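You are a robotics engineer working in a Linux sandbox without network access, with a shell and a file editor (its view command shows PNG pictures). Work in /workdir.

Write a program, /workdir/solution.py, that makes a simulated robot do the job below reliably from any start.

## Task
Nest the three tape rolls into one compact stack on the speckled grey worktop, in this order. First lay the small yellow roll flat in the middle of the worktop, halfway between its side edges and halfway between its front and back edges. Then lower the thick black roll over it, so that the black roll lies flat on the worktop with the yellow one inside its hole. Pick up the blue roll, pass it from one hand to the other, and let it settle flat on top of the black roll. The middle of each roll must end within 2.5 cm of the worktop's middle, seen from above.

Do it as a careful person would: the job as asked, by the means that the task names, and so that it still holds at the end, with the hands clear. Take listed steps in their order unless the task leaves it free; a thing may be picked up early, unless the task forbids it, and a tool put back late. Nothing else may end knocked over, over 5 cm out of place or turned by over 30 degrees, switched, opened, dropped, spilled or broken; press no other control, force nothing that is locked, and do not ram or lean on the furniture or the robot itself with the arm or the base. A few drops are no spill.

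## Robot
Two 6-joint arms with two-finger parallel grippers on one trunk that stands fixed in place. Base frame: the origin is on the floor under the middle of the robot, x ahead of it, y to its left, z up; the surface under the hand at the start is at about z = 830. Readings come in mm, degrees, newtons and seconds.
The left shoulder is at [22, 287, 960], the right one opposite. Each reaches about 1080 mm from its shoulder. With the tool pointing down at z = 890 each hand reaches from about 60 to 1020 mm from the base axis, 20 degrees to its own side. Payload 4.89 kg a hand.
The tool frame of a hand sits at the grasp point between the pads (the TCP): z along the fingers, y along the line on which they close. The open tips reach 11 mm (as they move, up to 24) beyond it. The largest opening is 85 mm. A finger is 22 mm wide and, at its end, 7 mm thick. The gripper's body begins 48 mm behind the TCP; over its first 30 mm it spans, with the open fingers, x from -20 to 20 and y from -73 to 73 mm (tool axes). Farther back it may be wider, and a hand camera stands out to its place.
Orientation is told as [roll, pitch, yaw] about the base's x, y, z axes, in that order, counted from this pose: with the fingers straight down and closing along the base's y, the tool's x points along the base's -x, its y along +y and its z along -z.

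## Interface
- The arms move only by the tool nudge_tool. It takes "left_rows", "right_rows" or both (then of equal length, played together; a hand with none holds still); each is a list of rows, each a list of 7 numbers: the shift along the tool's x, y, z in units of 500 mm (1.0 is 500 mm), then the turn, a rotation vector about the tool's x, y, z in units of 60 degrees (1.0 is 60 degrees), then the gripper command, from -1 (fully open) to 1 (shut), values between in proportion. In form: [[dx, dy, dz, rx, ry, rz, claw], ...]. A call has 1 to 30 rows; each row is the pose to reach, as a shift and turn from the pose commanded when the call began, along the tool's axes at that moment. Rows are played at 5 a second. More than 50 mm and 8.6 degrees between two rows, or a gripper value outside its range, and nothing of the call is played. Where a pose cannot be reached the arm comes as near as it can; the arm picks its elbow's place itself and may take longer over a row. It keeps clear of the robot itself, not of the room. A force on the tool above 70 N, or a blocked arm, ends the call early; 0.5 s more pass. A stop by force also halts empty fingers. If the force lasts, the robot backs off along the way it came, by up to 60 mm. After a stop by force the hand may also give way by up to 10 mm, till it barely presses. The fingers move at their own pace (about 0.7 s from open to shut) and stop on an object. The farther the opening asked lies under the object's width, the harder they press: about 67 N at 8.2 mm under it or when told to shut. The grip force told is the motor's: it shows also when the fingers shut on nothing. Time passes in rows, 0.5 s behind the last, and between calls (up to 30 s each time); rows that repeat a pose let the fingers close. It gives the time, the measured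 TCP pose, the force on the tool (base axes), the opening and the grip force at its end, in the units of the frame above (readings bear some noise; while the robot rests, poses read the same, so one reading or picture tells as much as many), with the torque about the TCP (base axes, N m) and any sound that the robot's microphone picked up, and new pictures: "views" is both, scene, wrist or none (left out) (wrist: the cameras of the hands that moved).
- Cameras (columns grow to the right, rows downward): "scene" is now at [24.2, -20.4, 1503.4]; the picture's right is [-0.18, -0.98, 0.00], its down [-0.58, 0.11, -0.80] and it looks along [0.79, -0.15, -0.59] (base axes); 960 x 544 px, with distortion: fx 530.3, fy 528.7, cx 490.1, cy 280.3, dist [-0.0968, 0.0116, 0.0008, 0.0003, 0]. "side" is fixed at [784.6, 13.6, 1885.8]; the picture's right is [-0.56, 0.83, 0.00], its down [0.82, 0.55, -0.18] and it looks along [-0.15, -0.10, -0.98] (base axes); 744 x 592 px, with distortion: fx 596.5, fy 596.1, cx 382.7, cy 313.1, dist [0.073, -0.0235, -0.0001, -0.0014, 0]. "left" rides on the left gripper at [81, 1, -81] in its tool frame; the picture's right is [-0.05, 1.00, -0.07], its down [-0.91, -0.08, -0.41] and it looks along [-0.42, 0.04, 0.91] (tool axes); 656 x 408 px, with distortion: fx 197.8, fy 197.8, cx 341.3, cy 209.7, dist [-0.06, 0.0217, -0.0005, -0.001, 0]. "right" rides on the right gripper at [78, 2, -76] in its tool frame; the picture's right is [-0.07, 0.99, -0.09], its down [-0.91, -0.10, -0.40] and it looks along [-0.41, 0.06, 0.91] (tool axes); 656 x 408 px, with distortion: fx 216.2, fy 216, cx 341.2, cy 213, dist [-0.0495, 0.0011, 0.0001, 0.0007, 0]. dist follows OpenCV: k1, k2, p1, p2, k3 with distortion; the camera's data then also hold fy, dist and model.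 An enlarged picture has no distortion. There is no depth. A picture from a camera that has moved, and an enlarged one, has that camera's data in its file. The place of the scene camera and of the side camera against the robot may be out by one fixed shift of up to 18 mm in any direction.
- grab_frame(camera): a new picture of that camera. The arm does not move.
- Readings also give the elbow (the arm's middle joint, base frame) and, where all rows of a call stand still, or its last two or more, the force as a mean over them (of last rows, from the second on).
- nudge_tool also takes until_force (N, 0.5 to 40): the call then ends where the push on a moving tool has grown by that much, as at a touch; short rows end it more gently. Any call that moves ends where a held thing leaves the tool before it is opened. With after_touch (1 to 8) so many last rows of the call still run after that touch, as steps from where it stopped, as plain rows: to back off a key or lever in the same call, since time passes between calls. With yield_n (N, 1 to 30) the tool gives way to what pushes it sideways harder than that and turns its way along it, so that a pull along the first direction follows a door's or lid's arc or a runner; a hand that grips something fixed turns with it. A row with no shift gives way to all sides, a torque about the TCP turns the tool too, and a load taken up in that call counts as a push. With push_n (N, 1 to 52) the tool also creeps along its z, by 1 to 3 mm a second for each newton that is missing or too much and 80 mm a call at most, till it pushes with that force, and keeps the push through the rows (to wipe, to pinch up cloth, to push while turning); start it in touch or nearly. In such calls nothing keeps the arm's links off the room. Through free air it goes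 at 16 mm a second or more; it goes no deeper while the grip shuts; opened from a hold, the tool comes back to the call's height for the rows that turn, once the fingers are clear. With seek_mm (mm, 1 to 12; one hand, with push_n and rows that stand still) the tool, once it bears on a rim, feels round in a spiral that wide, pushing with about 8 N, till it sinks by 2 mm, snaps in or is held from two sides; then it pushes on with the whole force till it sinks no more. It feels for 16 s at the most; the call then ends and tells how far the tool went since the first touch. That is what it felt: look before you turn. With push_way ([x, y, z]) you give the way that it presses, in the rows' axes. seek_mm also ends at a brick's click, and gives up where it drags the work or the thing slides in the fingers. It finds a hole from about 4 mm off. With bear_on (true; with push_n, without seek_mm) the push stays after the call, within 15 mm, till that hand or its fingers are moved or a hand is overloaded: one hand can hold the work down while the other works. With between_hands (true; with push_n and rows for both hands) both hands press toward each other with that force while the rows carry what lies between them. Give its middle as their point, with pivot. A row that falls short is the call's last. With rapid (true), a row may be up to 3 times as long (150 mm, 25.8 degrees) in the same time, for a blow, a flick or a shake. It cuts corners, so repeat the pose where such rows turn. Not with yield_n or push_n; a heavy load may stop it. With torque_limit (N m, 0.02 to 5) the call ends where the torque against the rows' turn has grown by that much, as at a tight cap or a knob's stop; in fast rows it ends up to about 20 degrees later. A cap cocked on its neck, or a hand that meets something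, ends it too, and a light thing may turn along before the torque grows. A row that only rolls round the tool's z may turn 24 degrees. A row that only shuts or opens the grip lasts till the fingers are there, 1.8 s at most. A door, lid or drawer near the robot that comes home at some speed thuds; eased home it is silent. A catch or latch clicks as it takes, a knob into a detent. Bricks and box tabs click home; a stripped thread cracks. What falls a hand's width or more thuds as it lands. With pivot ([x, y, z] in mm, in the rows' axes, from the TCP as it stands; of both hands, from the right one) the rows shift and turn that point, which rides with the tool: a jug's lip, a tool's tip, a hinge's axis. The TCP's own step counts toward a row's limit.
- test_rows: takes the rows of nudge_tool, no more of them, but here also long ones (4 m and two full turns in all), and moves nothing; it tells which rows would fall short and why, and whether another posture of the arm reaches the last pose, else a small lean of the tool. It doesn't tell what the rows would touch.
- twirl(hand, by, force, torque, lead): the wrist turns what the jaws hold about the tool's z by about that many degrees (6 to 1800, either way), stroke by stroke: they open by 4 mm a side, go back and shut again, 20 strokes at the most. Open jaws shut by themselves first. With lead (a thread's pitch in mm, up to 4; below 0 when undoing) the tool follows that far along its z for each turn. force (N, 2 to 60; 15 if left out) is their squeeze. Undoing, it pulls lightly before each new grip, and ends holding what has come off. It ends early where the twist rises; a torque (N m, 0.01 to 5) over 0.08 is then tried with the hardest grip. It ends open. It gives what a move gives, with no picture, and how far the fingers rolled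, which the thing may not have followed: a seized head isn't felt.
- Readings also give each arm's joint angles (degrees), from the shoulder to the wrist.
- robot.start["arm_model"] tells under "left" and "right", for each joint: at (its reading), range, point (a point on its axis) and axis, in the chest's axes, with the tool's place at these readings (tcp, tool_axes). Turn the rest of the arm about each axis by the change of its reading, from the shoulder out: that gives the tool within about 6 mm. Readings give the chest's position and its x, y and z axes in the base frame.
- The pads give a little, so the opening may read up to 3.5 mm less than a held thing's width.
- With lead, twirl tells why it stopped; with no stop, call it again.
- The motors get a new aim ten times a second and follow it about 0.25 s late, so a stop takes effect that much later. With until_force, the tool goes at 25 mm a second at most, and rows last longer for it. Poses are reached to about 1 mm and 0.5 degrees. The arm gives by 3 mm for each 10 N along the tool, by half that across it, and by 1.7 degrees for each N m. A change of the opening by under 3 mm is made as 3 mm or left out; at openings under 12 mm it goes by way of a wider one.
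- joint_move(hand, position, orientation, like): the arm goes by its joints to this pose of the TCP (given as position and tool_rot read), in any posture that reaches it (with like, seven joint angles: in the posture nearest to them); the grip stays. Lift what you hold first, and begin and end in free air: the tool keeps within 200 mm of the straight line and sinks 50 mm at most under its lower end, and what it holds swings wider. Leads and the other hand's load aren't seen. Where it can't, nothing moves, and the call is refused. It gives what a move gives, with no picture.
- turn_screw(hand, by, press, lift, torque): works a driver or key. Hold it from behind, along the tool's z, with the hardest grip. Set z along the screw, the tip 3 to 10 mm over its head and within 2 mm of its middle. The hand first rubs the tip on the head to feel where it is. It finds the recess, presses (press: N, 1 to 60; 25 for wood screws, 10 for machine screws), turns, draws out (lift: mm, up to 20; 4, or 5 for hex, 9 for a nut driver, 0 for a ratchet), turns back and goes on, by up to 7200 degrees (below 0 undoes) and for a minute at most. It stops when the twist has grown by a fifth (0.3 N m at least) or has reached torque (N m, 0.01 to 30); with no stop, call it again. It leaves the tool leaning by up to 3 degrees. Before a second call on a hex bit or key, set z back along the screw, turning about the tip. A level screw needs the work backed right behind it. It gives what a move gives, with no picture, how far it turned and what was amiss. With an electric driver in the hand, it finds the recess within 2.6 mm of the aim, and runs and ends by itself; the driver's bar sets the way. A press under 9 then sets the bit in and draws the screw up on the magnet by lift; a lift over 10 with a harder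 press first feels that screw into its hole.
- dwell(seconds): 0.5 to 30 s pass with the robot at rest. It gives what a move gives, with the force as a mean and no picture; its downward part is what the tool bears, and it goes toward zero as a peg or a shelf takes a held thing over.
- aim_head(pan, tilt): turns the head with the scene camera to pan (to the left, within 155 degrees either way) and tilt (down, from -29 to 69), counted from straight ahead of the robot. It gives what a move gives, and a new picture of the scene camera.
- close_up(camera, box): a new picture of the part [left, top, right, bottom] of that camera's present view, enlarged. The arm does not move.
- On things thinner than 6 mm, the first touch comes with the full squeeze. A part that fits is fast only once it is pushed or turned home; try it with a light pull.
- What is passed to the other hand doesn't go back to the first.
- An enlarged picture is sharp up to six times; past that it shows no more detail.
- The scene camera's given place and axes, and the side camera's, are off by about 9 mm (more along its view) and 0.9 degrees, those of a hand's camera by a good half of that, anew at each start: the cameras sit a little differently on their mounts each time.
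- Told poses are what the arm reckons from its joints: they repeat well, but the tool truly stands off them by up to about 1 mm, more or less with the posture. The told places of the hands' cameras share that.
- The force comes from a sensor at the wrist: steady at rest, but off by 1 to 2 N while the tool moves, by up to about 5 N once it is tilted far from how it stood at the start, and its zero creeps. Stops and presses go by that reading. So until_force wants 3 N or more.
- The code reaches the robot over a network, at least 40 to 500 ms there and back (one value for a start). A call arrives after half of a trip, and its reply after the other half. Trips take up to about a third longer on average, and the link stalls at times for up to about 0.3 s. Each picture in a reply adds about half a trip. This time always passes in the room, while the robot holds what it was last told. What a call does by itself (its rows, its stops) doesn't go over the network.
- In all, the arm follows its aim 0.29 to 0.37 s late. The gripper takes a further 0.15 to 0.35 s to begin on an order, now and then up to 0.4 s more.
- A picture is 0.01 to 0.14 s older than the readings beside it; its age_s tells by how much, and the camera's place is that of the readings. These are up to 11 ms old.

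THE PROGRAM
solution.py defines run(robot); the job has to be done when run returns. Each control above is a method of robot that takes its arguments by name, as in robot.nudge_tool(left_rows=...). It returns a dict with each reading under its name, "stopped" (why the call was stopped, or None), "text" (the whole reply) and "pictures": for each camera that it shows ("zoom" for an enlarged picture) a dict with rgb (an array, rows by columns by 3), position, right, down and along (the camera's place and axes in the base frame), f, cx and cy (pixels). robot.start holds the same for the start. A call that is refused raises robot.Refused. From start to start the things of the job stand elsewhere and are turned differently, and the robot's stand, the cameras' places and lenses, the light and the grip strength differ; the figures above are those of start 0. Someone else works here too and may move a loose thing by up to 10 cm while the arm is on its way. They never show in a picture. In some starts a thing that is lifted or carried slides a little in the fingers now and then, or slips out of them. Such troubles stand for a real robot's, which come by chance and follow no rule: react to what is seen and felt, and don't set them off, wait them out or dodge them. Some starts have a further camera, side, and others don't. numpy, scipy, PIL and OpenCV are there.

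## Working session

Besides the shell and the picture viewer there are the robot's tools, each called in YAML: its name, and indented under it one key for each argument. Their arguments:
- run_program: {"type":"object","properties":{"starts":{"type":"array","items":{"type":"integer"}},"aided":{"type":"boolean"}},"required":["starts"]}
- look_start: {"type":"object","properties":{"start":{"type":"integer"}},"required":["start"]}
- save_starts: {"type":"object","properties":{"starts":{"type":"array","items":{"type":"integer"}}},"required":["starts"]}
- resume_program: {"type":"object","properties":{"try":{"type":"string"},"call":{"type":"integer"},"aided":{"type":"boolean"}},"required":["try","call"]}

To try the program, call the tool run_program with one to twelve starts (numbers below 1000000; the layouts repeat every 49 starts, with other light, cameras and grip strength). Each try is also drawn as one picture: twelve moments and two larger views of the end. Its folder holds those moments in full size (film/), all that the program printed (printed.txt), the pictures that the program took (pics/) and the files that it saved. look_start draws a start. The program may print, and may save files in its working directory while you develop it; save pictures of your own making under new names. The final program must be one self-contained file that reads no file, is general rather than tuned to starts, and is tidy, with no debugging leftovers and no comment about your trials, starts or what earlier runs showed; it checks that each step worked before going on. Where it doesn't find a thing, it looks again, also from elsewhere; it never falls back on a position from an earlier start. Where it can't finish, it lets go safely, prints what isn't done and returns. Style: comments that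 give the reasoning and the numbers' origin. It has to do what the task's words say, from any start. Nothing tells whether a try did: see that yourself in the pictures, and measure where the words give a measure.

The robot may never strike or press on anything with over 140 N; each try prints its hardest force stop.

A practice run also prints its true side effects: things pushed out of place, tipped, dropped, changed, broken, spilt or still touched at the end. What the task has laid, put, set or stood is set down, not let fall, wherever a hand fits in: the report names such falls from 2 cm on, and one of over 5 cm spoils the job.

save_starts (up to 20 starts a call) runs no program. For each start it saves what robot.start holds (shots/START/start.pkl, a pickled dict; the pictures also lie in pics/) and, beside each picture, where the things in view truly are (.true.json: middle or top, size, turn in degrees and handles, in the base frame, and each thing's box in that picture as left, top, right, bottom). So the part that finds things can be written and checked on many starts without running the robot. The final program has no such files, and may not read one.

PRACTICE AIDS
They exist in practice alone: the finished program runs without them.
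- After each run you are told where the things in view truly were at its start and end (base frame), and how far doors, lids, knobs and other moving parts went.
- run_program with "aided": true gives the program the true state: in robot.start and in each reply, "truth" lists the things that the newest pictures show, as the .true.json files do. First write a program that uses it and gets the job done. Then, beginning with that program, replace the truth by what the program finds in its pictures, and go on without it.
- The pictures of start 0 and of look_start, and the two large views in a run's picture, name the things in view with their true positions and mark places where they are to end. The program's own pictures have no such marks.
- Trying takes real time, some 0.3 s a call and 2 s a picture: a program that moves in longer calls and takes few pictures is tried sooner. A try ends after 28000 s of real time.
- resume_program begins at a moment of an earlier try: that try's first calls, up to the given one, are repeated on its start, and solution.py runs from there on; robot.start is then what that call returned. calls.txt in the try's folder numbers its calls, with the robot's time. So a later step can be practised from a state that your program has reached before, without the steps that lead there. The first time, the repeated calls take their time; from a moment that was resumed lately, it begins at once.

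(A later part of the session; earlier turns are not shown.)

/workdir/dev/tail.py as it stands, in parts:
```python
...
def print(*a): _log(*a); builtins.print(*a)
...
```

run_program:
  starts: [2028,2078,2128,2181,2231,2281,2331,2381,2431,2482,2532,2583]
  aided: false

```text
start 2028: the program ran to its end; ended at 334 s after 167 calls; force stops 0; side effects: none; picture: runs/019_start2028/film.png
truly, at the start (base frame, mm): insulating tape middle [641.0, -33.0, 940.0], turned -19.0 degrees; hobby chest worktop top [888.0, -36.0, 930.0], turned -135.0 degrees; duct tape middle [1028.0, 104.0, 956.0], turned 157.0 degrees; masking tape middle [715.0, -136.0, 943.0], turned -135.0 degrees; purple filament spool middle [608.0, -465.0, 986.0], turned -95.0 degrees; paint brush middle [842.0, -242.0, 939.0], turned -102.0 degrees
truly, at the end (base frame, mm): insulating tape middle [882.0, -37.0, 940.0], turned -16.0 degrees; hobby chest worktop top [888.0, -36.0, 930.0], turned -135.0 degrees; duct tape middle [882.0, -38.0, 956.0], turned 155.0 degrees; masking tape middle [881.0, -37.0, 995.0], turned 146.0 degrees; green filament spool middle [478.0, -626.0, 986.0], turned -176.0 degrees; purple filament spool middle [608.0, -465.0, 986.0], turned -95.0 degrees; lid middle [302.0, -738.0, 1063.0], turned -135.0 degrees; silica bead jar middle [302.0, -738.0, 1015.0], turned -135.0 degrees
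truly, parts that move: top hobby chest drawer slides from 0 (shut) to 477 (open) mm: 0 at the start, 0 to 0 on the way, 0 at the end; second hobby chest drawer slides from 0 (shut) to 477 (open) mm: 0 at the start, 0 to 0 on the way, 0 at the end
setback: the black roll has slipped from the fingers
done; off the middle by 1 mm (blue), 1 mm (black), 0 mm (yellow)

start 2078: the program ran to its end; ended at 285 s after 157 calls; force stops 0; side effects: none; picture: runs/019_start2078/film.png
truly, at the start (base frame, mm): insulating tape middle [703.0, -22.0, 898.0], turned -109.0 degrees; hobby chest worktop top [850.0, -209.0, 888.0], turned -142.0 degrees; duct tape middle [847.0, 14.0, 913.0], turned -146.0 degrees; masking tape middle [568.0, -136.0, 901.0], turned 126.0 degrees; paint brush middle [762.0, -408.0, 898.0], turned -112.0 degrees; purple filament spool middle [551.0, -592.0, 942.0], turned -46.0 degrees; mug middle [911.0, -367.0, 940.0], turned 0.0 degrees
truly, at the end (base frame, mm): insulating tape middle [847.0, -210.0, 898.0], turned -119.0 degrees; hobby chest worktop top [850.0, -209.0, 888.0], turned -142.0 degrees; duct tape middle [846.0, -209.0, 913.0], turned -159.0 degrees; masking tape middle [845.0, -209.0, 951.0], turned -176.0 degrees; purple filament spool middle [551.0, -592.0, 942.0], turned -46.0 degrees; green filament spool middle [323.0, -740.0, 942.0], turned -167.0 degrees; lid middle [211.0, -808.0, 1016.0], turned -142.0 degrees
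truly, parts that move: top hobby chest drawer slides from 0 (shut) to 457 (open) mm: 0 at the start, 0 to 0 on the way, 0 at the end; second hobby chest drawer slides from 0 (shut) to 457 (open) mm: 0 at the start, 0 to 0 on the way, 0 at the end; third hobby chest drawer slides from 0 (shut) to 457 (open) mm: 0 at the start, 0 to 0 on the way, 0 at the end
done; off the middle by 3 mm (blue), 2 mm (black), 0 mm (yellow)

start 2128: the program ran to its end; ended at 327 s after 161 calls; force stops 0; side effects: none; picture: runs/019_start2128/film.png
truly, at the start (base frame, mm): insulating tape middle [808.0, -70.0, 938.0], turned 114.0 degrees; hobby chest worktop top [861.0, -193.0, 928.0], turned -142.0 degrees; duct tape middle [943.0, 78.0, 954.0], turned -40.0 degrees; masking tape middle [603.0, -261.0, 942.0], turned 86.0 degrees; purple filament spool middle [544.0, -644.0, 984.0], turned -133.0 degrees; paint brush middle [807.0, -467.0, 938.0], turned -92.0 degrees
truly, at the end (base frame, mm): insulating tape middle [858.0, -195.0, 938.0], turned 105.0 degrees; hobby chest worktop top [861.0, -193.0, 928.0], turned -142.0 degrees; duct tape middle [858.0, -194.0, 954.0], turned -73.0 degrees; masking tape middle [857.0, -194.0, 993.0], turned -4.0 degrees; purple filament spool middle [544.0, -644.0, 984.0], turned -133.0 degrees; green filament spool middle [359.0, -732.0, 984.0], turned -152.0 degrees
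truly, parts that move: top hobby chest drawer slides from 0 (shut) to 476 (open) mm: 0 at the start, 0 to 0 on the way, 0 at the end; second hobby chest drawer slides from 0 (shut) to 476 (open) mm: 0 at the start, 0 to 0 on the way, 0 at the end
setback: the blue roll is no longer where it was
done; off the middle by 2 mm (blue), 1 mm (black), 0 mm (yellow)

start 2181: the program ran to its end; ended at 248 s after 157 calls; force stops 0; side effects: none; picture: runs/019_start2181/film.png
truly, at the start (base frame, mm): insulating tape middle [661.0, -114.0, 919.0], turned -5.0 degrees; hobby chest worktop top [912.0, -226.0, 909.0], turned -141.0 degrees; duct tape middle [852.0, -29.0, 934.0], turned -131.0 degrees; masking tape middle [728.0, -253.0, 922.0], turned 130.0 degrees; purple filament spool middle [551.0, -578.0, 964.0], turned -40.0 degrees; paint brush middle [809.0, -434.0, 917.0], turned -97.0 degrees
truly, at the end (base frame, mm): insulating tape middle [910.0, -227.0, 919.0], turned -20.0 degrees; hobby chest worktop top [912.0, -226.0, 909.0], turned -141.0 degrees; duct tape middle [910.0, -227.0, 934.0], turned -145.0 degrees; masking tape middle [909.0, -228.0, 973.0], turned 50.0 degrees; purple filament spool middle [551.0, -578.0, 964.0], turned -40.0 degrees; green filament spool middle [392.0, -758.0, 964.0], turned 160.0 degrees
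truly, parts that move: top hobby chest drawer slides from 0 (shut) to 467 (open) mm: 0 at the start, 0 to 0 on the way, 0 at the end; second hobby chest drawer slides from 0 (shut) to 467 (open) mm: 0 at the start, 0 to 0 on the way, 0 at the end; third hobby chest drawer slides from 0 (shut) to 467 (open) mm: 0 at the start, 0 to 0 on the way, 0 at the end
done; off the middle by 2 mm (blue), 1 mm (black), 0 mm (yellow)

start 2231: the program ran to its end; ended at 300 s after 161 calls; force stops 0; side effects: none; picture: runs/019_start2231/film.png
truly, at the start (base frame, mm): insulating tape middle [950.0, -37.0, 908.0], turned 147.0 degrees; hobby chest worktop top [925.0, -147.0, 898.0], turned -140.0 degrees; duct tape middle [1017.0, 134.0, 923.0], turned -43.0 degrees; masking tape middle [725.0, -220.0, 911.0], turned 8.0 degrees
truly, at the end (base frame, mm): insulating tape middle [924.0, -147.0, 908.0], turned 140.0 degrees; hobby chest worktop top [925.0, -147.0, 898.0], turned -140.0 degrees; duct tape middle [924.0, -148.0, 923.0], turned -73.0 degrees; masking tape middle [923.0, -148.0, 960.0], turned -69.0 degrees; purple filament spool middle [586.0, -590.0, 952.0], turned -40.0 degrees; lid middle [306.0, -764.0, 1025.0], turned -140.0 degrees; green filament spool middle [478.0, -732.0, 952.0], turned -123.0 degrees; silica bead jar middle [306.0, -764.0, 979.0], turned -140.0 degrees
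truly, parts that move: top hobby chest drawer slides from 0 (shut) to 456 (open) mm: 0 at the start, 0 to 0 on the way, 0 at the end; second hobby chest drawer slides from 0 (shut) to 456 (open) mm: 0 at the start, 0 to 0 on the way, 0 at the end; third hobby chest drawer slides from 0 (shut) to 456 (open) mm: 0 at the start, 0 to 0 on the way, 0 at the end
setback: the black roll is no longer where it was
done; off the middle by 2 mm (blue), 2 mm (black), 1 mm (yellow)

start 2281: the program ran to its end; ended at 237 s after 151 calls; force stops 0; side effects: none; picture: runs/019_start2281/film.png
truly, at the start (base frame, mm): insulating tape middle [829.0, -73.0, 860.0], turned 38.0 degrees; hobby chest worktop top [911.0, -121.0, 852.0], turned -140.0 degrees; duct tape middle [913.0, 91.0, 875.0], turned -25.0 degrees; masking tape middle [693.0, -220.0, 864.0], turned -146.0 degrees; purple filament spool middle [574.0, -483.0, 902.0], turned -28.0 degrees; green filament spool middle [437.0, -595.0, 902.0], turned -168.0 degrees
truly, at the end (base frame, mm): insulating tape middle [908.0, -122.0, 860.0], turned 33.0 degrees; hobby chest worktop top [911.0, -121.0, 852.0], turned -140.0 degrees; duct tape middle [907.0, -122.0, 875.0], turned -46.0 degrees; masking tape middle [906.0, -123.0, 910.0], turned 127.0 degrees; green filament spool middle [437.0, -595.0, 902.0], turned -168.0 degrees; purple filament spool middle [574.0, -483.0, 902.0], turned -28.0 degrees; lid middle [327.0, -708.0, 972.0], turned -140.0 degrees; silica bead jar middle [327.0, -708.0, 928.0], turned -140.0 degrees
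truly, parts that move: top hobby chest drawer slides from 0 (shut) to 432 (open) mm: 0 at the start, 0 to 0 on the way, 0 at the end; second hobby chest drawer slides from 0 (shut) to 432 (open) mm: 0 at the start, 0 to 0 on the way, 0 at the end; third hobby chest drawer slides from 0 (shut) to 432 (open) mm: 0 at the start, 0 to 0 on the way, 0 at the end
done; off the middle by 2 mm (blue), 1 mm (black), 1 mm (yellow)

start 2331: the program ran to its end; ended at 262 s after 162 calls; force stops 0; side effects: none; picture: runs/019_start2331/film.png
truly, at the start (base frame, mm): insulating tape middle [744.0, -85.0, 928.0], turned -157.0 degrees; hobby chest worktop top [924.0, 34.0, 919.0], turned -131.0 degrees; duct tape middle [803.0, 122.0, 944.0], turned -137.0 degrees; masking tape middle [597.0, -18.0, 932.0], turned -163.0 degrees
truly, at the end (base frame, mm): insulating tape middle [922.0, 33.0, 928.0], turned -155.0 degrees; hobby chest worktop top [924.0, 34.0, 919.0], turned -131.0 degrees; duct tape middle [922.0, 33.0, 944.0], turned -149.0 degrees; masking tape middle [922.0, 32.0, 983.0], turned 127.0 degrees; lid middle [418.0, -728.0, 1050.0], turned 175.0 degrees; green filament spool middle [590.0, -588.0, 974.0], turned 167.0 degrees; silica bead jar middle [418.0, -728.0, 1002.0], turned 175.0 degrees; purple filament spool middle [728.0, -441.0, 974.0], turned -125.0 degrees
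truly, parts that move: top hobby chest drawer slides from 0 (shut) to 470 (open) mm: 0 at the start, 0 to 0 on the way, 0 at the end; second hobby chest drawer slides from 0 (shut) to 470 (open) mm: 0 at the start, 0 to 0 on the way, 0 at the end
done; off the middle by 2 mm (blue), 1 mm (black), 2 mm (yellow)

start 2381: the program ran to its end; ended at 263 s after 159 calls; force stops 0; side effects: none; picture: runs/019_start2381/film.png
truly, at the start (base frame, mm): insulating tape middle [838.0, 188.0, 837.0], turned -148.0 degrees; hobby chest worktop top [899.0, -77.0, 828.0], turned -131.0 degrees; duct tape middle [944.0, 79.0, 851.0], turned -73.0 degrees; masking tape middle [700.0, -103.0, 840.0], turned -120.0 degrees; purple filament spool middle [666.0, -491.0, 877.0], turned -71.0 degrees; green filament spool middle [547.0, -626.0, 877.0], turned -141.0 degrees
truly, at the end (base frame, mm): insulating tape middle [897.0, -77.0, 837.0], turned -162.0 degrees; hobby chest worktop top [899.0, -77.0, 828.0], turned -131.0 degrees; duct tape middle [897.0, -77.0, 851.0], turned -107.0 degrees; masking tape middle [896.0, -78.0, 885.0], turned 168.0 degrees; green filament spool middle [547.0, -626.0, 877.0], turned -141.0 degrees; lid middle [419.0, -728.0, 946.0], turned -131.0 degrees; silica bead jar middle [419.0, -728.0, 903.0], turned -131.0 degrees; purple filament spool middle [666.0, -491.0, 877.0], turned -71.0 degrees; white desiccant cup middle [318.0, -828.0, 893.0], turned -131.0 degrees
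truly, parts that move: top hobby chest drawer slides from 0 (shut) to 422 (open) mm: 0 at the start, 0 to 0 on the way, 0 at the end; second hobby chest drawer slides from 0 (shut) to 422 (open) mm: 0 at the start, 0 to 0 on the way, 0 at the end; third hobby chest drawer slides from 0 (shut) to 422 (open) mm: 0 at the start, 0 to 0 on the way, 0 at the end
done; off the middle by 2 mm (blue), 1 mm (black), 0 mm (yellow)

start 2431: the program ran to its end; ended at 269 s after 156 calls; force stops 0; side effects: none; picture: runs/019_start2431/film.png
truly, at the start (base frame, mm): insulating tape middle [702.0, 59.0, 929.0], turned -119.0 degrees; hobby chest worktop top [896.0, -76.0, 919.0], turned -136.0 degrees; duct tape middle [911.0, 275.0, 944.0], turned 20.0 degrees; masking tape middle [641.0, -82.0, 932.0], turned -75.0 degrees; purple filament spool middle [573.0, -520.0, 974.0], turned -131.0 degrees
truly, at the end (base frame, mm): insulating tape middle [894.0, -75.0, 929.0], turned -134.0 degrees; hobby chest worktop top [896.0, -76.0, 919.0], turned -136.0 degrees; duct tape middle [893.0, -76.0, 944.0], turned -2.0 degrees; masking tape middle [892.0, -76.0, 983.0], turned -148.0 degrees; purple filament spool middle [573.0, -520.0, 974.0], turned -131.0 degrees; green filament spool middle [431.0, -711.0, 974.0], turned -128.0 degrees; lid middle [301.0, -752.0, 1050.0], turned -136.0 degrees; silica bead jar middle [301.0, -752.0, 1002.0], turned -136.0 degrees
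truly, parts that move: top hobby chest drawer slides from 0 (shut) to 470 (open) mm: 0 at the start, 0 to 0 on the way, 0 at the end; second hobby chest drawer slides from 0 (shut) to 470 (open) mm: 0 at the start, 0 to 0 on the way, 0 at the end; third hobby chest drawer slides from 0 (shut) to 470 (open) mm: 0 at the start, 0 to 0 on the way, 0 at the end
done; off the middle by 2 mm (blue), 1 mm (black), 0 mm (yellow)

start 2482: the program ran to its end; ended at 274 s after 152 calls; force stops 0; side effects: none; picture: runs/019_start2482/film.png
truly, at the start (base frame, mm): insulating tape middle [981.0, -192.0, 831.0], turned -161.0 degrees; hobby chest worktop top [914.0, -120.0, 823.0], turned -135.0 degrees; duct tape middle [991.0, -2.0, 845.0], turned 43.0 degrees; masking tape middle [659.0, -171.0, 835.0], turned -44.0 degrees; purple filament spool middle [655.0, -513.0, 872.0], turned -75.0 degrees; paint brush middle [832.0, -338.0, 830.0], turned -84.0 degrees; green filament spool middle [528.0, -638.0, 872.0], turned -145.0 degrees
truly, at the end (base frame, mm): insulating tape middle [912.0, -119.0, 831.0], turned -155.0 degrees; hobby chest worktop top [914.0, -120.0, 823.0], turned -135.0 degrees; duct tape middle [911.0, -120.0, 845.0], turned 16.0 degrees; masking tape middle [910.0, -121.0, 880.0], turned -130.0 degrees; lid middle [394.0, -731.0, 939.0], turned -135.0 degrees; green filament spool middle [528.0, -638.0, 872.0], turned -145.0 degrees; silica bead jar middle [394.0, -731.0, 897.0], turned -135.0 degrees; purple filament spool middle [655.0, -513.0, 872.0], turned -75.0 degrees
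truly, parts that move: top hobby chest drawer slides from 0 (shut) to 418 (open) mm: 0 at the start, 0 to 0 on the way, 0 at the end; second hobby chest drawer slides from 0 (shut) to 418 (open) mm: 0 at the start, 0 to 0 on the way, 0 at the end; third hobby chest drawer slides from 0 (shut) to 418 (open) mm: 0 at the start, 0 to 0 on the way, 0 at the end
done; off the middle by 3 mm (blue), 2 mm (black), 1 mm (yellow)

start 2532: the program ran to its end; ended at 272 s after 161 calls; force stops 0; side effects: none; picture: runs/019_start2532/film.png
truly, at the start (base frame, mm): insulating tape middle [917.0, -179.0, 857.0], turned 118.0 degrees; hobby chest worktop top [910.0, -87.0, 847.0], turned -133.0 degrees; duct tape middle [853.0, 112.0, 871.0], turned -130.0 degrees; masking tape middle [656.0, -46.0, 859.0], turned 77.0 degrees; purple filament spool middle [617.0, -473.0, 898.0], turned -63.0 degrees; paint brush middle [883.0, -288.0, 855.0], turned -67.0 degrees; green filament spool middle [507.0, -654.0, 898.0], turned 157.0 degrees
truly, at the end (base frame, mm): insulating tape middle [907.0, -86.0, 857.0], turned 91.0 degrees; hobby chest worktop top [910.0, -87.0, 847.0], turned -133.0 degrees; duct tape middle [907.0, -87.0, 871.0], turned -143.0 degrees; masking tape middle [906.0, -86.0, 906.0], turned 23.0 degrees; purple filament spool middle [617.0, -473.0, 898.0], turned -63.0 degrees; green filament spool middle [507.0, -654.0, 898.0], turned 157.0 degrees; lid middle [395.0, -735.0, 968.0], turned -133.0 degrees; silica bead jar middle [395.0, -735.0, 924.0], turned -133.0 degrees; white desiccant cup middle [288.0, -834.0, 915.0], turned -133.0 degrees
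truly, parts that move: top hobby chest drawer slides from 0 (shut) to 432 (open) mm: 0 at the start, 0 to 0 on the way, 0 at the end; second hobby chest drawer slides from 0 (shut) to 432 (open) mm: 0 at the start, 0 to 0 on the way, 0 at the end; third hobby chest drawer slides from 0 (shut) to 432 (open) mm: 0 at the start, 0 to 0 on the way, 0 at the end
setback: the yellow roll is no longer where it was
done; off the middle by 2 mm (blue), 1 mm (black), 1 mm (yellow)

start 2583: the program ran to its end; ended at 264 s after 153 calls; force stops 0; side effects: none; picture: runs/019_start2583/film.png
truly, at the start (base frame, mm): insulating tape middle [808.0, 56.0, 831.0], turned -118.0 degrees; hobby chest worktop top [927.0, -123.0, 823.0], turned -138.0 degrees; duct tape middle [996.0, 67.0, 846.0], turned -135.0 degrees; masking tape middle [632.0, -119.0, 835.0], turned 130.0 degrees; paint brush middle [837.0, -370.0, 831.0], turned -61.0 degrees; purple filament spool middle [678.0, -549.0, 872.0], turned -87.0 degrees
truly, at the end (base frame, mm): insulating tape middle [922.0, -125.0, 831.0], turned -132.0 degrees; hobby chest worktop top [927.0, -123.0, 823.0], turned -138.0 degrees; duct tape middle [923.0, -125.0, 846.0], turned -161.0 degrees; masking tape middle [923.0, -124.0, 880.0], turned 83.0 degrees; lid middle [376.0, -724.0, 941.0], turned -138.0 degrees; silica bead jar middle [376.0, -724.0, 898.0], turned -138.0 degrees; green filament spool middle [547.0, -693.0, 872.0], turned -155.0 degrees; purple filament spool middle [678.0, -549.0, 872.0], turned -87.0 degrees
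truly, parts that move: top hobby chest drawer slides from 0 (shut) to 426 (open) mm: 0 at the start, 0 to 0 on the way, 0 at the end; second hobby chest drawer slides from 0 (shut) to 426 (open) mm: 0 at the start, 0 to 0 on the way, 0 at the end; third hobby chest drawer slides from 0 (shut) to 426 (open) mm: 0 at the start, 0 to 0 on the way, 0 at the end
done; off the middle by 1 mm (blue), 1 mm (black), 0 mm (yellow)
```

```bash
cd /workdir && cmp solution.py dev/final_v2.py && wc -l solution.py && python -c "import ast;ast.parse(open('solution.py').read());print('ok')"
```

```text
1840 solution.py
ok
```

run_program:
  starts: [37,38,39,40,41,42,43,44,45,46,47,48]

```text
start 37: the program ran to its end; ended at 247 s after 156 calls; force stops 0; side effects: none; picture: runs/020_start37/film.png
truly, at the start (base frame, mm): insulating tape middle [705.0, 0.0, 846.0], turned -107.0 degrees; hobby chest worktop top [898.0, -99.0, 836.0], turned -137.0 degrees; duct tape middle [921.0, 125.0, 860.0], turned 36.0 degrees; masking tape middle [692.0, -160.0, 849.0], turned 126.0 degrees; purple filament spool middle [642.0, -444.0, 887.0], turned -122.0 degrees; green filament spool middle [507.0, -601.0, 887.0], turned 174.0 degrees; paint brush middle [861.0, -357.0, 845.0], turned -28.0 degrees
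truly, at the end (base frame, mm): insulating tape middle [895.0, -99.0, 846.0], turned -119.0 degrees; hobby chest worktop top [898.0, -99.0, 836.0], turned -137.0 degrees; duct tape middle [895.0, -99.0, 860.0], turned 23.0 degrees; masking tape middle [894.0, -99.0, 895.0], turned 38.0 degrees; lid middle [378.0, -697.0, 956.0], turned -155.0 degrees; green filament spool middle [507.0, -601.0, 887.0], turned 174.0 degrees; silica bead jar middle [378.0, -697.0, 913.0], turned -155.0 degrees; purple filament spool middle [642.0, -444.0, 887.0], turned -122.0 degrees
truly, parts that move: top hobby chest drawer slides from 0 (shut) to 430 (open) mm: 0 at the start, 0 to 0 on the way, 0 at the end; second hobby chest drawer slides from 0 (shut) to 430 (open) mm: 0 at the start, 0 to 0 on the way, 0 at the end; third hobby chest drawer slides from 0 (shut) to 430 (open) mm: 0 at the start, 0 to 0 on the way, 0 at the end
done; off the middle by 3 mm (blue), 2 mm (black), 1 mm (yellow)

start 38: the program ran to its end; ended at 271 s after 154 calls; force stops 0; side effects: none; picture: runs/020_start38/film.png
truly, at the start (base frame, mm): insulating tape middle [779.0, -16.0, 918.0], turned 154.0 degrees; hobby chest worktop top [892.0, -54.0, 909.0], turned -133.0 degrees; duct tape middle [866.0, 146.0, 934.0], turned -124.0 degrees; masking tape middle [632.0, -134.0, 922.0], turned 82.0 degrees; purple filament spool middle [643.0, -457.0, 962.0], turned -77.0 degrees; green filament spool middle [466.0, -577.0, 962.0], turned 166.0 degrees
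truly, at the end (base frame, mm): insulating tape middle [891.0, -53.0, 918.0], turned 156.0 degrees; hobby chest worktop top [892.0, -54.0, 909.0], turned -133.0 degrees; duct tape middle [891.0, -53.0, 934.0], turned -159.0 degrees; masking tape middle [891.0, -52.0, 971.0], turned 13.0 degrees; green filament spool middle [466.0, -577.0, 962.0], turned 166.0 degrees; lid middle [343.0, -745.0, 1037.0], turned -133.0 degrees; purple filament spool middle [643.0, -457.0, 962.0], turned -77.0 degrees; silica bead jar middle [343.0, -745.0, 990.0], turned -133.0 degrees
truly, parts that move: top hobby chest drawer slides from 0 (shut) to 460 (open) mm: 0 at the start, 0 to 0 on the way, 0 at the end; second hobby chest drawer slides from 0 (shut) to 460 (open) mm: 0 at the start, 0 to 0 on the way, 0 at the end; third hobby chest drawer slides from 0 (shut) to 460 (open) mm: 0 at the start, 0 to 0 on the way, 0 at the end
done; off the middle by 1 mm (blue), 1 mm (black), 0 mm (yellow)

start 39: the program ran to its end; ended at 281 s after 161 calls; force stops 0; side effects: none; picture: runs/020_start39/film.png
truly, at the start (base frame, mm): insulating tape middle [597.0, -95.0, 908.0], turned -107.0 degrees; hobby chest worktop top [880.0, -206.0, 899.0], turned -140.0 degrees; duct tape middle [881.0, 1.0, 923.0], turned -151.0 degrees; masking tape middle [721.0, -268.0, 912.0], turned 46.0 degrees; purple filament spool middle [547.0, -565.0, 952.0], turned -49.0 degrees
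truly, at the end (base frame, mm): insulating tape middle [877.0, -206.0, 908.0], turned -124.0 degrees; hobby chest worktop top [880.0, -206.0, 899.0], turned -140.0 degrees; duct tape middle [876.0, -207.0, 923.0], turned -165.0 degrees; masking tape middle [876.0, -208.0, 961.0], turned -47.0 degrees; purple filament spool middle [547.0, -565.0, 952.0], turned -49.0 degrees; green filament spool middle [412.0, -812.0, 952.0], turned -134.0 degrees
truly, parts that move: top hobby chest drawer slides from 0 (shut) to 461 (open) mm: 0 at the start, 0 to 0 on the way, 0 at the end; second hobby chest drawer slides from 0 (shut) to 461 (open) mm: 0 at the start, 0 to 0 on the way, 0 at the end; third hobby chest drawer slides from 0 (shut) to 461 (open) mm: 0 at the start, 0 to 0 on the way, 0 at the end
done; off the middle by 3 mm (blue), 1 mm (black), 0 mm (yellow)

start 40: the program ran to its end; ended at 263 s after 158 calls; force stops 0; side effects: none; picture: runs/020_start40/film.png
truly, at the start (base frame, mm): insulating tape middle [722.0, 38.0, 842.0], turned 128.0 degrees; hobby chest worktop top [892.0, -125.0, 833.0], turned -141.0 degrees; duct tape middle [836.0, 60.0, 856.0], turned -142.0 degrees; masking tape middle [595.0, -118.0, 845.0], turned 80.0 degrees; purple filament spool middle [609.0, -511.0, 883.0], turned -131.0 degrees
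truly, at the end (base frame, mm): insulating tape middle [890.0, -125.0, 842.0], turned 121.0 degrees; hobby chest worktop top [892.0, -125.0, 833.0], turned -141.0 degrees; duct tape middle [890.0, -125.0, 856.0], turned -152.0 degrees; masking tape middle [889.0, -125.0, 891.0], turned 161.0 degrees; green filament spool middle [406.0, -585.0, 883.0], turned -106.0 degrees; lid middle [301.0, -689.0, 952.0], turned -141.0 degrees; purple filament spool middle [609.0, -511.0, 883.0], turned -131.0 degrees; silica bead jar middle [301.0, -689.0, 909.0], turned -141.0 degrees
truly, parts that move: top hobby chest drawer slides from 0 (shut) to 426 (open) mm: 0 at the start, 0 to 0 on the way, 0 at the end; second hobby chest drawer slides from 0 (shut) to 426 (open) mm: 0 at the start, 0 to 0 on the way, 0 at the end; third hobby chest drawer slides from 0 (shut) to 426 (open) mm: 0 at the start, 0 to 0 on the way, 0 at the end
setback: the yellow roll is no longer where it was
done; off the middle by 2 mm (blue), 0 mm (black), 1 mm (yellow)

start 41: the program ran to its end; ended at 269 s after 159 calls; force stops 0; side effects: none; picture: runs/020_start41/film.png
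truly, at the start (base frame, mm): insulating tape middle [746.0, 54.0, 928.0], turned 66.0 degrees; hobby chest worktop top [893.0, 3.0, 918.0], turned -128.0 degrees; duct tape middle [839.0, 222.0, 943.0], turned -109.0 degrees; masking tape middle [586.0, -20.0, 931.0], turned -175.0 degrees; purple filament spool middle [617.0, -421.0, 973.0], turned -44.0 degrees; green filament spool middle [492.0, -575.0, 973.0], turned -162.0 degrees
truly, at the end (base frame, mm): insulating tape middle [886.0, -1.0, 928.0], turned 68.0 degrees; hobby chest worktop top [893.0, 3.0, 918.0], turned -128.0 degrees; duct tape middle [885.0, -1.0, 943.0], turned -123.0 degrees; masking tape middle [884.0, -1.0, 982.0], turned 97.0 degrees; green filament spool middle [492.0, -575.0, 973.0], turned -162.0 degrees; purple filament spool middle [617.0, -421.0, 973.0], turned -44.0 degrees; lid middle [399.0, -744.0, 1048.0], turned -128.0 degrees; silica bead jar middle [399.0, -744.0, 1001.0], turned -128.0 degrees
truly, parts that move: top hobby chest drawer slides from 0 (shut) to 467 (open) mm: 0 at the start, 0 to 0 on the way, 0 at the end; second hobby chest drawer slides from 0 (shut) to 467 (open) mm: 0 at the start, 0 to 0 on the way, 0 at the end; third hobby chest drawer slides from 0 (shut) to 467 (open) mm: 0 at the start, 0 to 0 on the way, 0 at the end
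setback: the black roll is no longer where it was
done; off the middle by 2 mm (blue), 1 mm (black), 0 mm (yellow)

start 42: the program ran to its end; ended at 307 s after 151 calls; force stops 0; side effects: none; picture: runs/020_start42/film.png
truly, at the start (base frame, mm): insulating tape middle [677.0, -28.0, 893.0], turned 113.0 degrees; hobby chest worktop top [926.0, -166.0, 883.0], turned -138.0 degrees; duct tape middle [919.0, 90.0, 907.0], turned -103.0 degrees; masking tape middle [602.0, -167.0, 896.0], turned 106.0 degrees; purple filament spool middle [595.0, -524.0, 936.0], turned -128.0 degrees
truly, at the end (base frame, mm): insulating tape middle [925.0, -166.0, 893.0], turned 89.0 degrees; hobby chest worktop top [926.0, -166.0, 883.0], turned -138.0 degrees; duct tape middle [924.0, -166.0, 907.0], turned -139.0 degrees; masking tape middle [923.0, -166.0, 945.0], turned 61.0 degrees; purple filament spool middle [595.0, -524.0, 936.0], turned -128.0 degrees; green filament spool middle [418.0, -699.0, 936.0], turned -136.0 degrees; lid middle [331.0, -808.0, 1010.0], turned -138.0 degrees; silica bead jar middle [331.0, -808.0, 964.0], turned -138.0 degrees
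truly, parts that move: top hobby chest drawer slides from 0 (shut) to 457 (open) mm: 0 at the start, 0 to 0 on the way, 0 at the end; second hobby chest drawer slides from 0 (shut) to 457 (open) mm: 0 at the start, 0 to 0 on the way, 0 at the end; third hobby chest drawer slides from 0 (shut) to 457 (open) mm: 0 at the start, 0 to 0 on the way, 0 at the end
done; off the middle by 1 mm (blue), 1 mm (black), 0 mm (yellow)

start 43: the program ran to its end; ended at 259 s after 153 calls; force stops 0; side effects: none; picture: runs/020_start43/film.png
truly, at the start (base frame, mm): insulating tape middle [872.0, -43.0, 914.0], turned -94.0 degrees; hobby chest worktop top [936.0, -87.0, 904.0], turned -133.0 degrees; duct tape middle [940.0, 274.0, 929.0], turned -50.0 degrees; masking tape middle [677.0, -13.0, 917.0], turned -23.0 degrees; purple filament spool middle [618.0, -491.0, 958.0], turned -43.0 degrees
truly, at the end (base frame, mm): insulating tape middle [934.0, -88.0, 914.0], turned -99.0 degrees; hobby chest worktop top [936.0, -87.0, 904.0], turned -133.0 degrees; duct tape middle [934.0, -88.0, 929.0], turned -77.0 degrees; masking tape middle [932.0, -87.0, 967.0], turned -77.0 degrees; purple filament spool middle [618.0, -491.0, 958.0], turned -43.0 degrees; green filament spool middle [493.0, -668.0, 958.0], turned 160.0 degrees; lid middle [390.0, -781.0, 1032.0], turned -133.0 degrees; silica bead jar middle [390.0, -781.0, 986.0], turned -133.0 degrees
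truly, parts that move: top hobby chest drawer slides from 0 (shut) to 461 (open) mm: 0 at the start, 0 to 0 on the way, 0 at the end; second hobby chest drawer slides from 0 (shut) to 461 (open) mm: 0 at the start, 0 to 0 on the way, 0 at the end; third hobby chest drawer slides from 0 (shut) to 461 (open) mm: 0 at the start, 0 to 0 on the way, 0 at the end
done; off the middle by 2 mm (blue), 1 mm (black), 1 mm (yellow)

start 44: the program ran to its end; ended at 244 s after 152 calls; force stops 0; side effects: none; picture: runs/020_start44/film.png
truly, at the start (base frame, mm): insulating tape middle [797.0, -92.0, 933.0], turned 26.0 degrees; hobby chest worktop top [901.0, -130.0, 923.0], turned -138.0 degrees; duct tape middle [838.0, 155.0, 948.0], turned 123.0 degrees; masking tape middle [635.0, -36.0, 936.0], turned 61.0 degrees; paint brush middle [801.0, -363.0, 931.0], turned -96.0 degrees; purple filament spool middle [556.0, -596.0, 978.0], turned -125.0 degrees
truly, at the end (base frame, mm): insulating tape middle [897.0, -131.0, 933.0], turned 17.0 degrees; hobby chest worktop top [901.0, -130.0, 923.0], turned -138.0 degrees; duct tape middle [897.0, -132.0, 948.0], turned 86.0 degrees; masking tape middle [896.0, -132.0, 987.0], turned -12.0 degrees; purple filament spool middle [556.0, -596.0, 978.0], turned -125.0 degrees; green filament spool middle [366.0, -706.0, 978.0], turned 166.0 degrees; lid middle [274.0, -795.0, 1055.0], turned -138.0 degrees; silica bead jar middle [274.0, -795.0, 1007.0], turned -138.0 degrees
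truly, parts that move: top hobby chest drawer slides from 0 (shut) to 477 (open) mm: 0 at the start, 0 to 0 on the way, 0 at the end; second hobby chest drawer slides from 0 (shut) to 477 (open) mm: 0 at the start, 0 to 0 on the way, 0 at the end
done; off the middle by 2 mm (blue), 1 mm (black), 1 mm (yellow)

start 45: the program ran to its end; ended at 329 s after 160 calls; force stops 0; side effects: none; picture: runs/020_start45/film.png
truly, at the start (base frame, mm): insulating tape middle [576.0, 36.0, 929.0], turned -24.0 degrees; hobby chest worktop top [898.0, 31.0, 919.0], turned -129.0 degrees; duct tape middle [958.0, 217.0, 944.0], turned -111.0 degrees; masking tape middle [686.0, -62.0, 932.0], turned 95.0 degrees; purple filament spool middle [652.0, -408.0, 974.0], turned -91.0 degrees
truly, at the end (base frame, mm): insulating tape middle [897.0, 32.0, 929.0], turned -16.0 degrees; hobby chest worktop top [898.0, 31.0, 919.0], turned -129.0 degrees; duct tape middle [896.0, 32.0, 944.0], turned -123.0 degrees; masking tape middle [896.0, 32.0, 983.0], turned 7.0 degrees; green filament spool middle [487.0, -566.0, 974.0], turned 177.0 degrees; lid middle [447.0, -722.0, 1049.0], turned -79.0 degrees; silica bead jar middle [447.0, -722.0, 1002.0], turned -79.0 degrees; purple filament spool middle [652.0, -408.0, 974.0], turned -91.0 degrees; white desiccant cup middle [283.0, -825.0, 989.0], turned -129.0 degrees
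truly, parts that move: top hobby chest drawer slides from 0 (shut) to 468 (open) mm: 0 at the start, 0 to 0 on the way, 0 at the end; second hobby chest drawer slides from 0 (shut) to 468 (open) mm: 0 at the start, 0 to 0 on the way, 0 at the end; third hobby chest drawer slides from 0 (shut) to 468 (open) mm: 0 at the start, 0 to 0 on the way, 0 at the end
setback: the yellow roll is no longer where it was
done; off the middle by 2 mm (blue), 1 mm (black), 1 mm (yellow)

start 46: the program ran to its end; ended at 252 s after 155 calls; force stops 0; side effects: none; picture: runs/020_start46/film.png
truly, at the start (base frame, mm): insulating tape middle [700.0, 230.0, 897.0], turned 20.0 degrees; hobby chest worktop top [886.0, 44.0, 888.0], turned -129.0 degrees; duct tape middle [868.0, 330.0, 912.0], turned -43.0 degrees; masking tape middle [611.0, 63.0, 900.0], turned -78.0 degrees; purple filament spool middle [632.0, -430.0, 941.0], turned -121.0 degrees
truly, at the end (base frame, mm): insulating tape middle [883.0, 43.0, 897.0], turned 4.0 degrees; hobby chest worktop top [886.0, 44.0, 888.0], turned -129.0 degrees; duct tape middle [882.0, 43.0, 912.0], turned -62.0 degrees; masking tape middle [882.0, 44.0, 950.0], turned -124.0 degrees; lid middle [395.0, -682.0, 1015.0], turned -129.0 degrees; green filament spool middle [481.0, -600.0, 941.0], turned 169.0 degrees; silica bead jar middle [395.0, -682.0, 969.0], turned -129.0 degrees; purple filament spool middle [632.0, -430.0, 941.0], turned -121.0 degrees; white desiccant cup middle [290.0, -795.0, 956.0], turned -129.0 degrees
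truly, parts that move: top hobby chest drawer slides from 0 (shut) to 457 (open) mm: 0 at the start, 0 to 0 on the way, 0 at the end; second hobby chest drawer slides from 0 (shut) to 457 (open) mm: 0 at the start, 0 to 0 on the way, 0 at the end; third hobby chest drawer slides from 0 (shut) to 457 (open) mm: 0 at the start, 0 to 0 on the way, 0 at the end
done; off the middle by 2 mm (blue), 2 mm (black), 0 mm (yellow)

start 47: the program ran to its end; ended at 247 s after 153 calls; force stops 0; side effects: none; picture: runs/020_start47/film.png
truly, at the start (base frame, mm): insulating tape middle [794.0, -17.0, 910.0], turned 116.0 degrees; hobby chest worktop top [843.0, -132.0, 900.0], turned -137.0 degrees; duct tape middle [848.0, 192.0, 925.0], turned 64.0 degrees; masking tape middle [565.0, -165.0, 913.0], turned -149.0 degrees; purple filament spool middle [537.0, -487.0, 954.0], turned -37.0 degrees; paint brush middle [826.0, -364.0, 909.0], turned -113.0 degrees; mug middle [994.0, -279.0, 950.0], turned 7.0 degrees; top hobby chest drawer middle [797.0, -82.0, 771.0], slid to 0.0 (shut 0.0, open 458.0)
truly, at the end (base frame, mm): insulating tape middle [842.0, -132.0, 910.0], turned 112.0 degrees; hobby chest worktop top [843.0, -132.0, 900.0], turned -137.0 degrees; duct tape middle [842.0, -132.0, 925.0], turned 45.0 degrees; masking tape middle [841.0, -132.0, 963.0], turned -84.0 degrees; purple filament spool middle [537.0, -487.0, 954.0], turned -37.0 degrees; green filament spool middle [341.0, -723.0, 954.0], turned -163.0 degrees; lid middle [250.0, -782.0, 1028.0], turned -137.0 degrees; silica bead jar middle [250.0, -782.0, 982.0], turned -137.0 degrees
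truly, parts that move: top hobby chest drawer slides from 0 (shut) to 458 (open) mm: 0 at the start, 0 to 0 on the way, 0 at the end; second hobby chest drawer slides from 0 (shut) to 458 (open) mm: 0 at the start, 0 to 0 on the way, 0 at the end; third hobby chest drawer slides from 0 (shut) to 458 (open) mm: 0 at the start, 0 to 0 on the way, 0 at the end
done; off the middle by 1 mm (blue), 0 mm (black), 0 mm (yellow)

start 48: the program ran to its end; ended at 851 s after 536 calls; force stops 0; side effects: none; picture: runs/020_start48/film.png
truly, at the start (base frame, mm): insulating tape middle [654.0, 4.0, 942.0], turned 179.0 degrees; hobby chest worktop top [888.0, -20.0, 932.0], turned -128.0 degrees; duct tape middle [1031.0, 201.0, 958.0], turned -103.0 degrees; masking tape middle [713.0, -126.0, 945.0], turned -128.0 degrees
truly, at the end (base frame, mm): insulating tape middle [887.0, -19.0, 942.0], turned -173.0 degrees; hobby chest worktop top [888.0, -20.0, 932.0], turned -128.0 degrees; duct tape middle [886.0, -20.0, 958.0], turned -119.0 degrees; masking tape middle [713.0, -126.0, 945.0], turned -128.0 degrees; paint brush middle [923.0, -229.0, 941.0], turned -28.0 degrees; mug middle [1042.0, -154.0, 986.0], turned 51.0 degrees; top hobby chest drawer middle [833.0, 24.0, 798.0], slid to 0.0 (shut 0.0, open 473.0); measuring jug middle [1157.0, 34.0, 1008.0], turned -163.0 degrees; lid middle [392.0, -780.0, 1064.0], turned -128.0 degrees; second hobby chest drawer middle [833.0, 24.0, 654.0], slid to 0.0 (shut 0.0, open 473.0); green filament spool middle [568.0, -661.0, 987.0], turned -151.0 degrees; purple filament spool middle [677.0, -496.0, 987.0], turned -102.0 degrees; silica bead jar middle [392.0, -780.0, 1016.0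], turned -128.0 degrees
truly, parts that move: top hobby chest drawer slides from 0 (shut) to 473 (open) mm: 0 at the start, 0 to 0 on the way, 0 at the end; second hobby chest drawer slides from 0 (shut) to 473 (open) mm: 0 at the start, 0 to 0 on the way, 0 at the end
setback: the worktop's edges don't make a rectangle
setback: the worktop's edges don't make a rectangle
setback: the worktop's edges don't make a rectangle
setback: the worktop's edges don't make a rectangle
setback: the worktop's edges don't make a rectangle
setback: the worktop's edges don't make a rectangle
setback: the worktop's edges don't make a rectangle
setback: the worktop's edges don't make a rectangle
setback: the worktop's edges don't make a rectangle
setback: the worktop's edges don't make a rectangle
setback: the worktop's edges don't make a rectangle
setback: the worktop's edges don't make a rectangle
setback: the worktop's edges don't make a rectangle
setback: the black roll has slipped from the fingers
not done: lower the black roll over the yellow one; pass the blue roll from hand to hand and lay it on the black one
```

View /workdir/runs/020_start48/film.png

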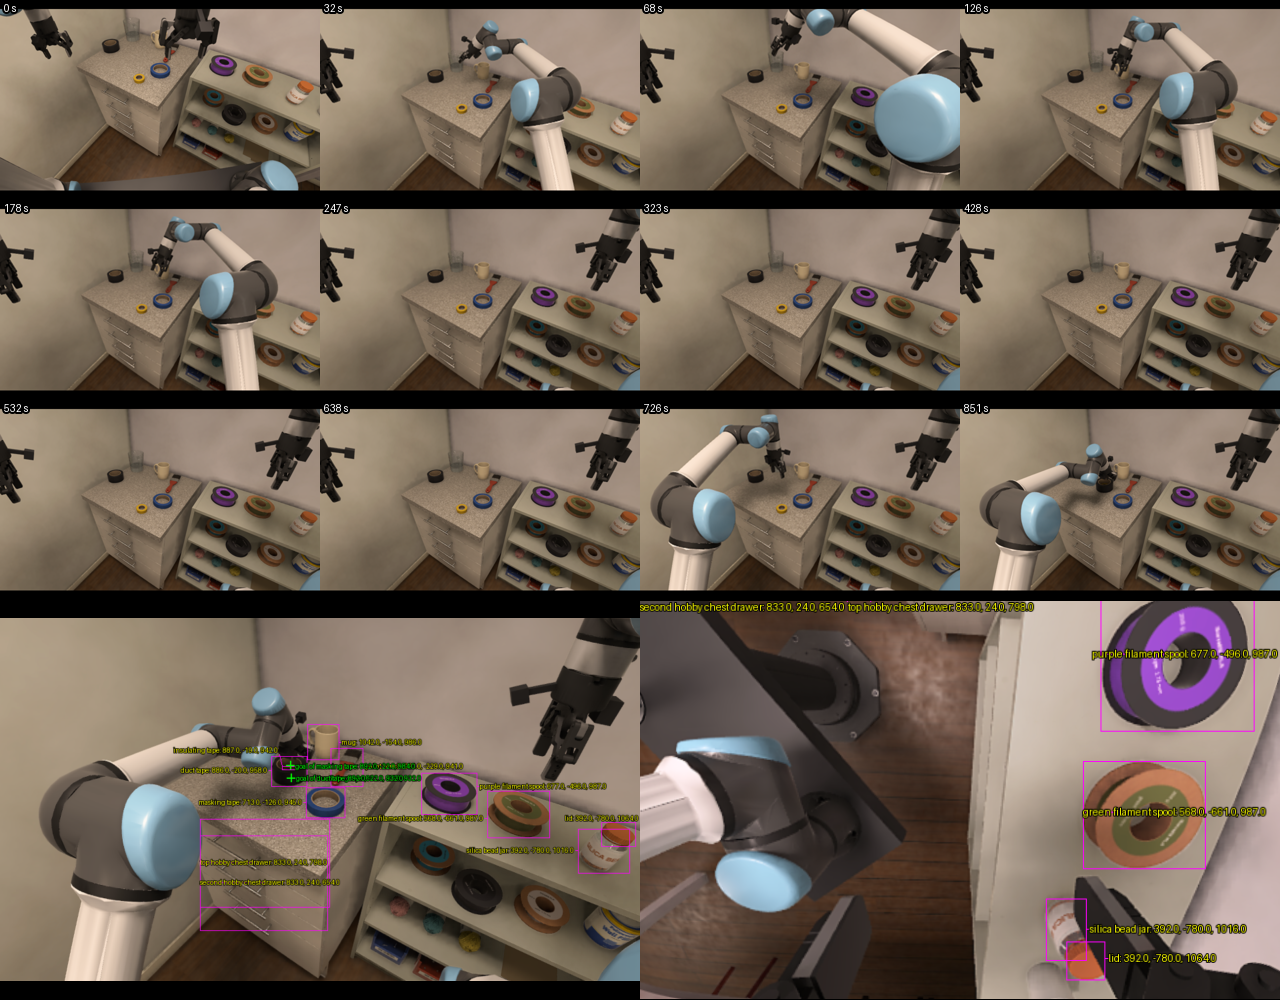

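```bash
cd /workdir && ls dev dev/src && wc -l dev/src/*.py && cat dev/build.sh && cat dev/ed.py; cat runs/020_start48/printed.txt | tail -3; ls runs/020_start48; ls runs/020_start48/pics | wc -l
```

```text
dev:
aided1.py
aided2.py
brief.sh
build.sh
cal1.pkl
cal17.pkl
cal25.pkl
cal32.pkl
cal35.pkl
cal6.pkl
cal8.pkl
cal9.pkl
common.py
e30.py
e31.py
e32.py
e33.py
ed.py
final_v1.py
final_v2.py
lc.py
ld.py
lib0.py
lv.py
m.png
m1.jpg
m2.jpg
m3.jpg
m557.png
mont.py
o1.txt
o2.txt
o3.txt
o4.txt
pl.py
src
src_bak_ctx
t1.py
t10.py
t11.py
t12.py
t13.py
t14.py
t15.py
t16.py
t17.py
t18.py
t19.py
t2.py
t3.py
t30.py
t31.py
t32.py
t33.py
t34.py
t35.py
t36.py
t37.py
t38.py
t39.py
t4.py
t40.py
tail.py
w1.pkl
w17.pkl
w25.pkl
w32.pkl
w35.pkl
w6.pkl
w8.pkl
w9.pkl
x_drag.py
x_drop.py

dev/src:
10_base.py
20_worktop.py
25_worktop.py
30_rolls.py
40_hand.py
50_body.py
60_plan.py
70_job.py
  213 dev/src/10_base.py
  141 dev/src/20_worktop.py
  172 dev/src/25_worktop.py
  257 dev/src/30_rolls.py
  113 dev/src/40_hand.py
  105 dev/src/50_body.py
  300 dev/src/60_plan.py
  539 dev/src/70_job.py
 1840 total
#!/bin/bash
cd /workdir/dev
if [ "$1" = dev ]; then cat src/*.py tail.py $2 > ../solution.py; else cat src/*.py > ../solution.py; fi
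python3 -c "import ast;ast.parse(open('/workdir/solution.py').read())"
class F:
    def __init__(s,p): s.p='/workdir/dev/src/'+p; s.s=open(s.p).read()
    def rep(s,a,b):
        assert s.s.count(a)==1,(s.s.count(a),a); s.s=s.s.replace(a,b)
    def between(s,a,b,new):
        i=s.s.index(a); j=s.s.index(b,i) if b else len(s.s); s.s=s.s[:i]+new+s.s[j:]
    def __enter__(s): return s
    def __exit__(s,t,*a):
        if t is None: open(s.p,'w').write(s.s)
setback: the worktop's edges don't make a rectangle
setback: the black roll has slipped from the fingers
not done: lower the black roll over the yellow one; pass the blue roll from hand to hand and lay it on the black one
calls.txt
film
film.png
pics
printed.txt
solution.py
380
```

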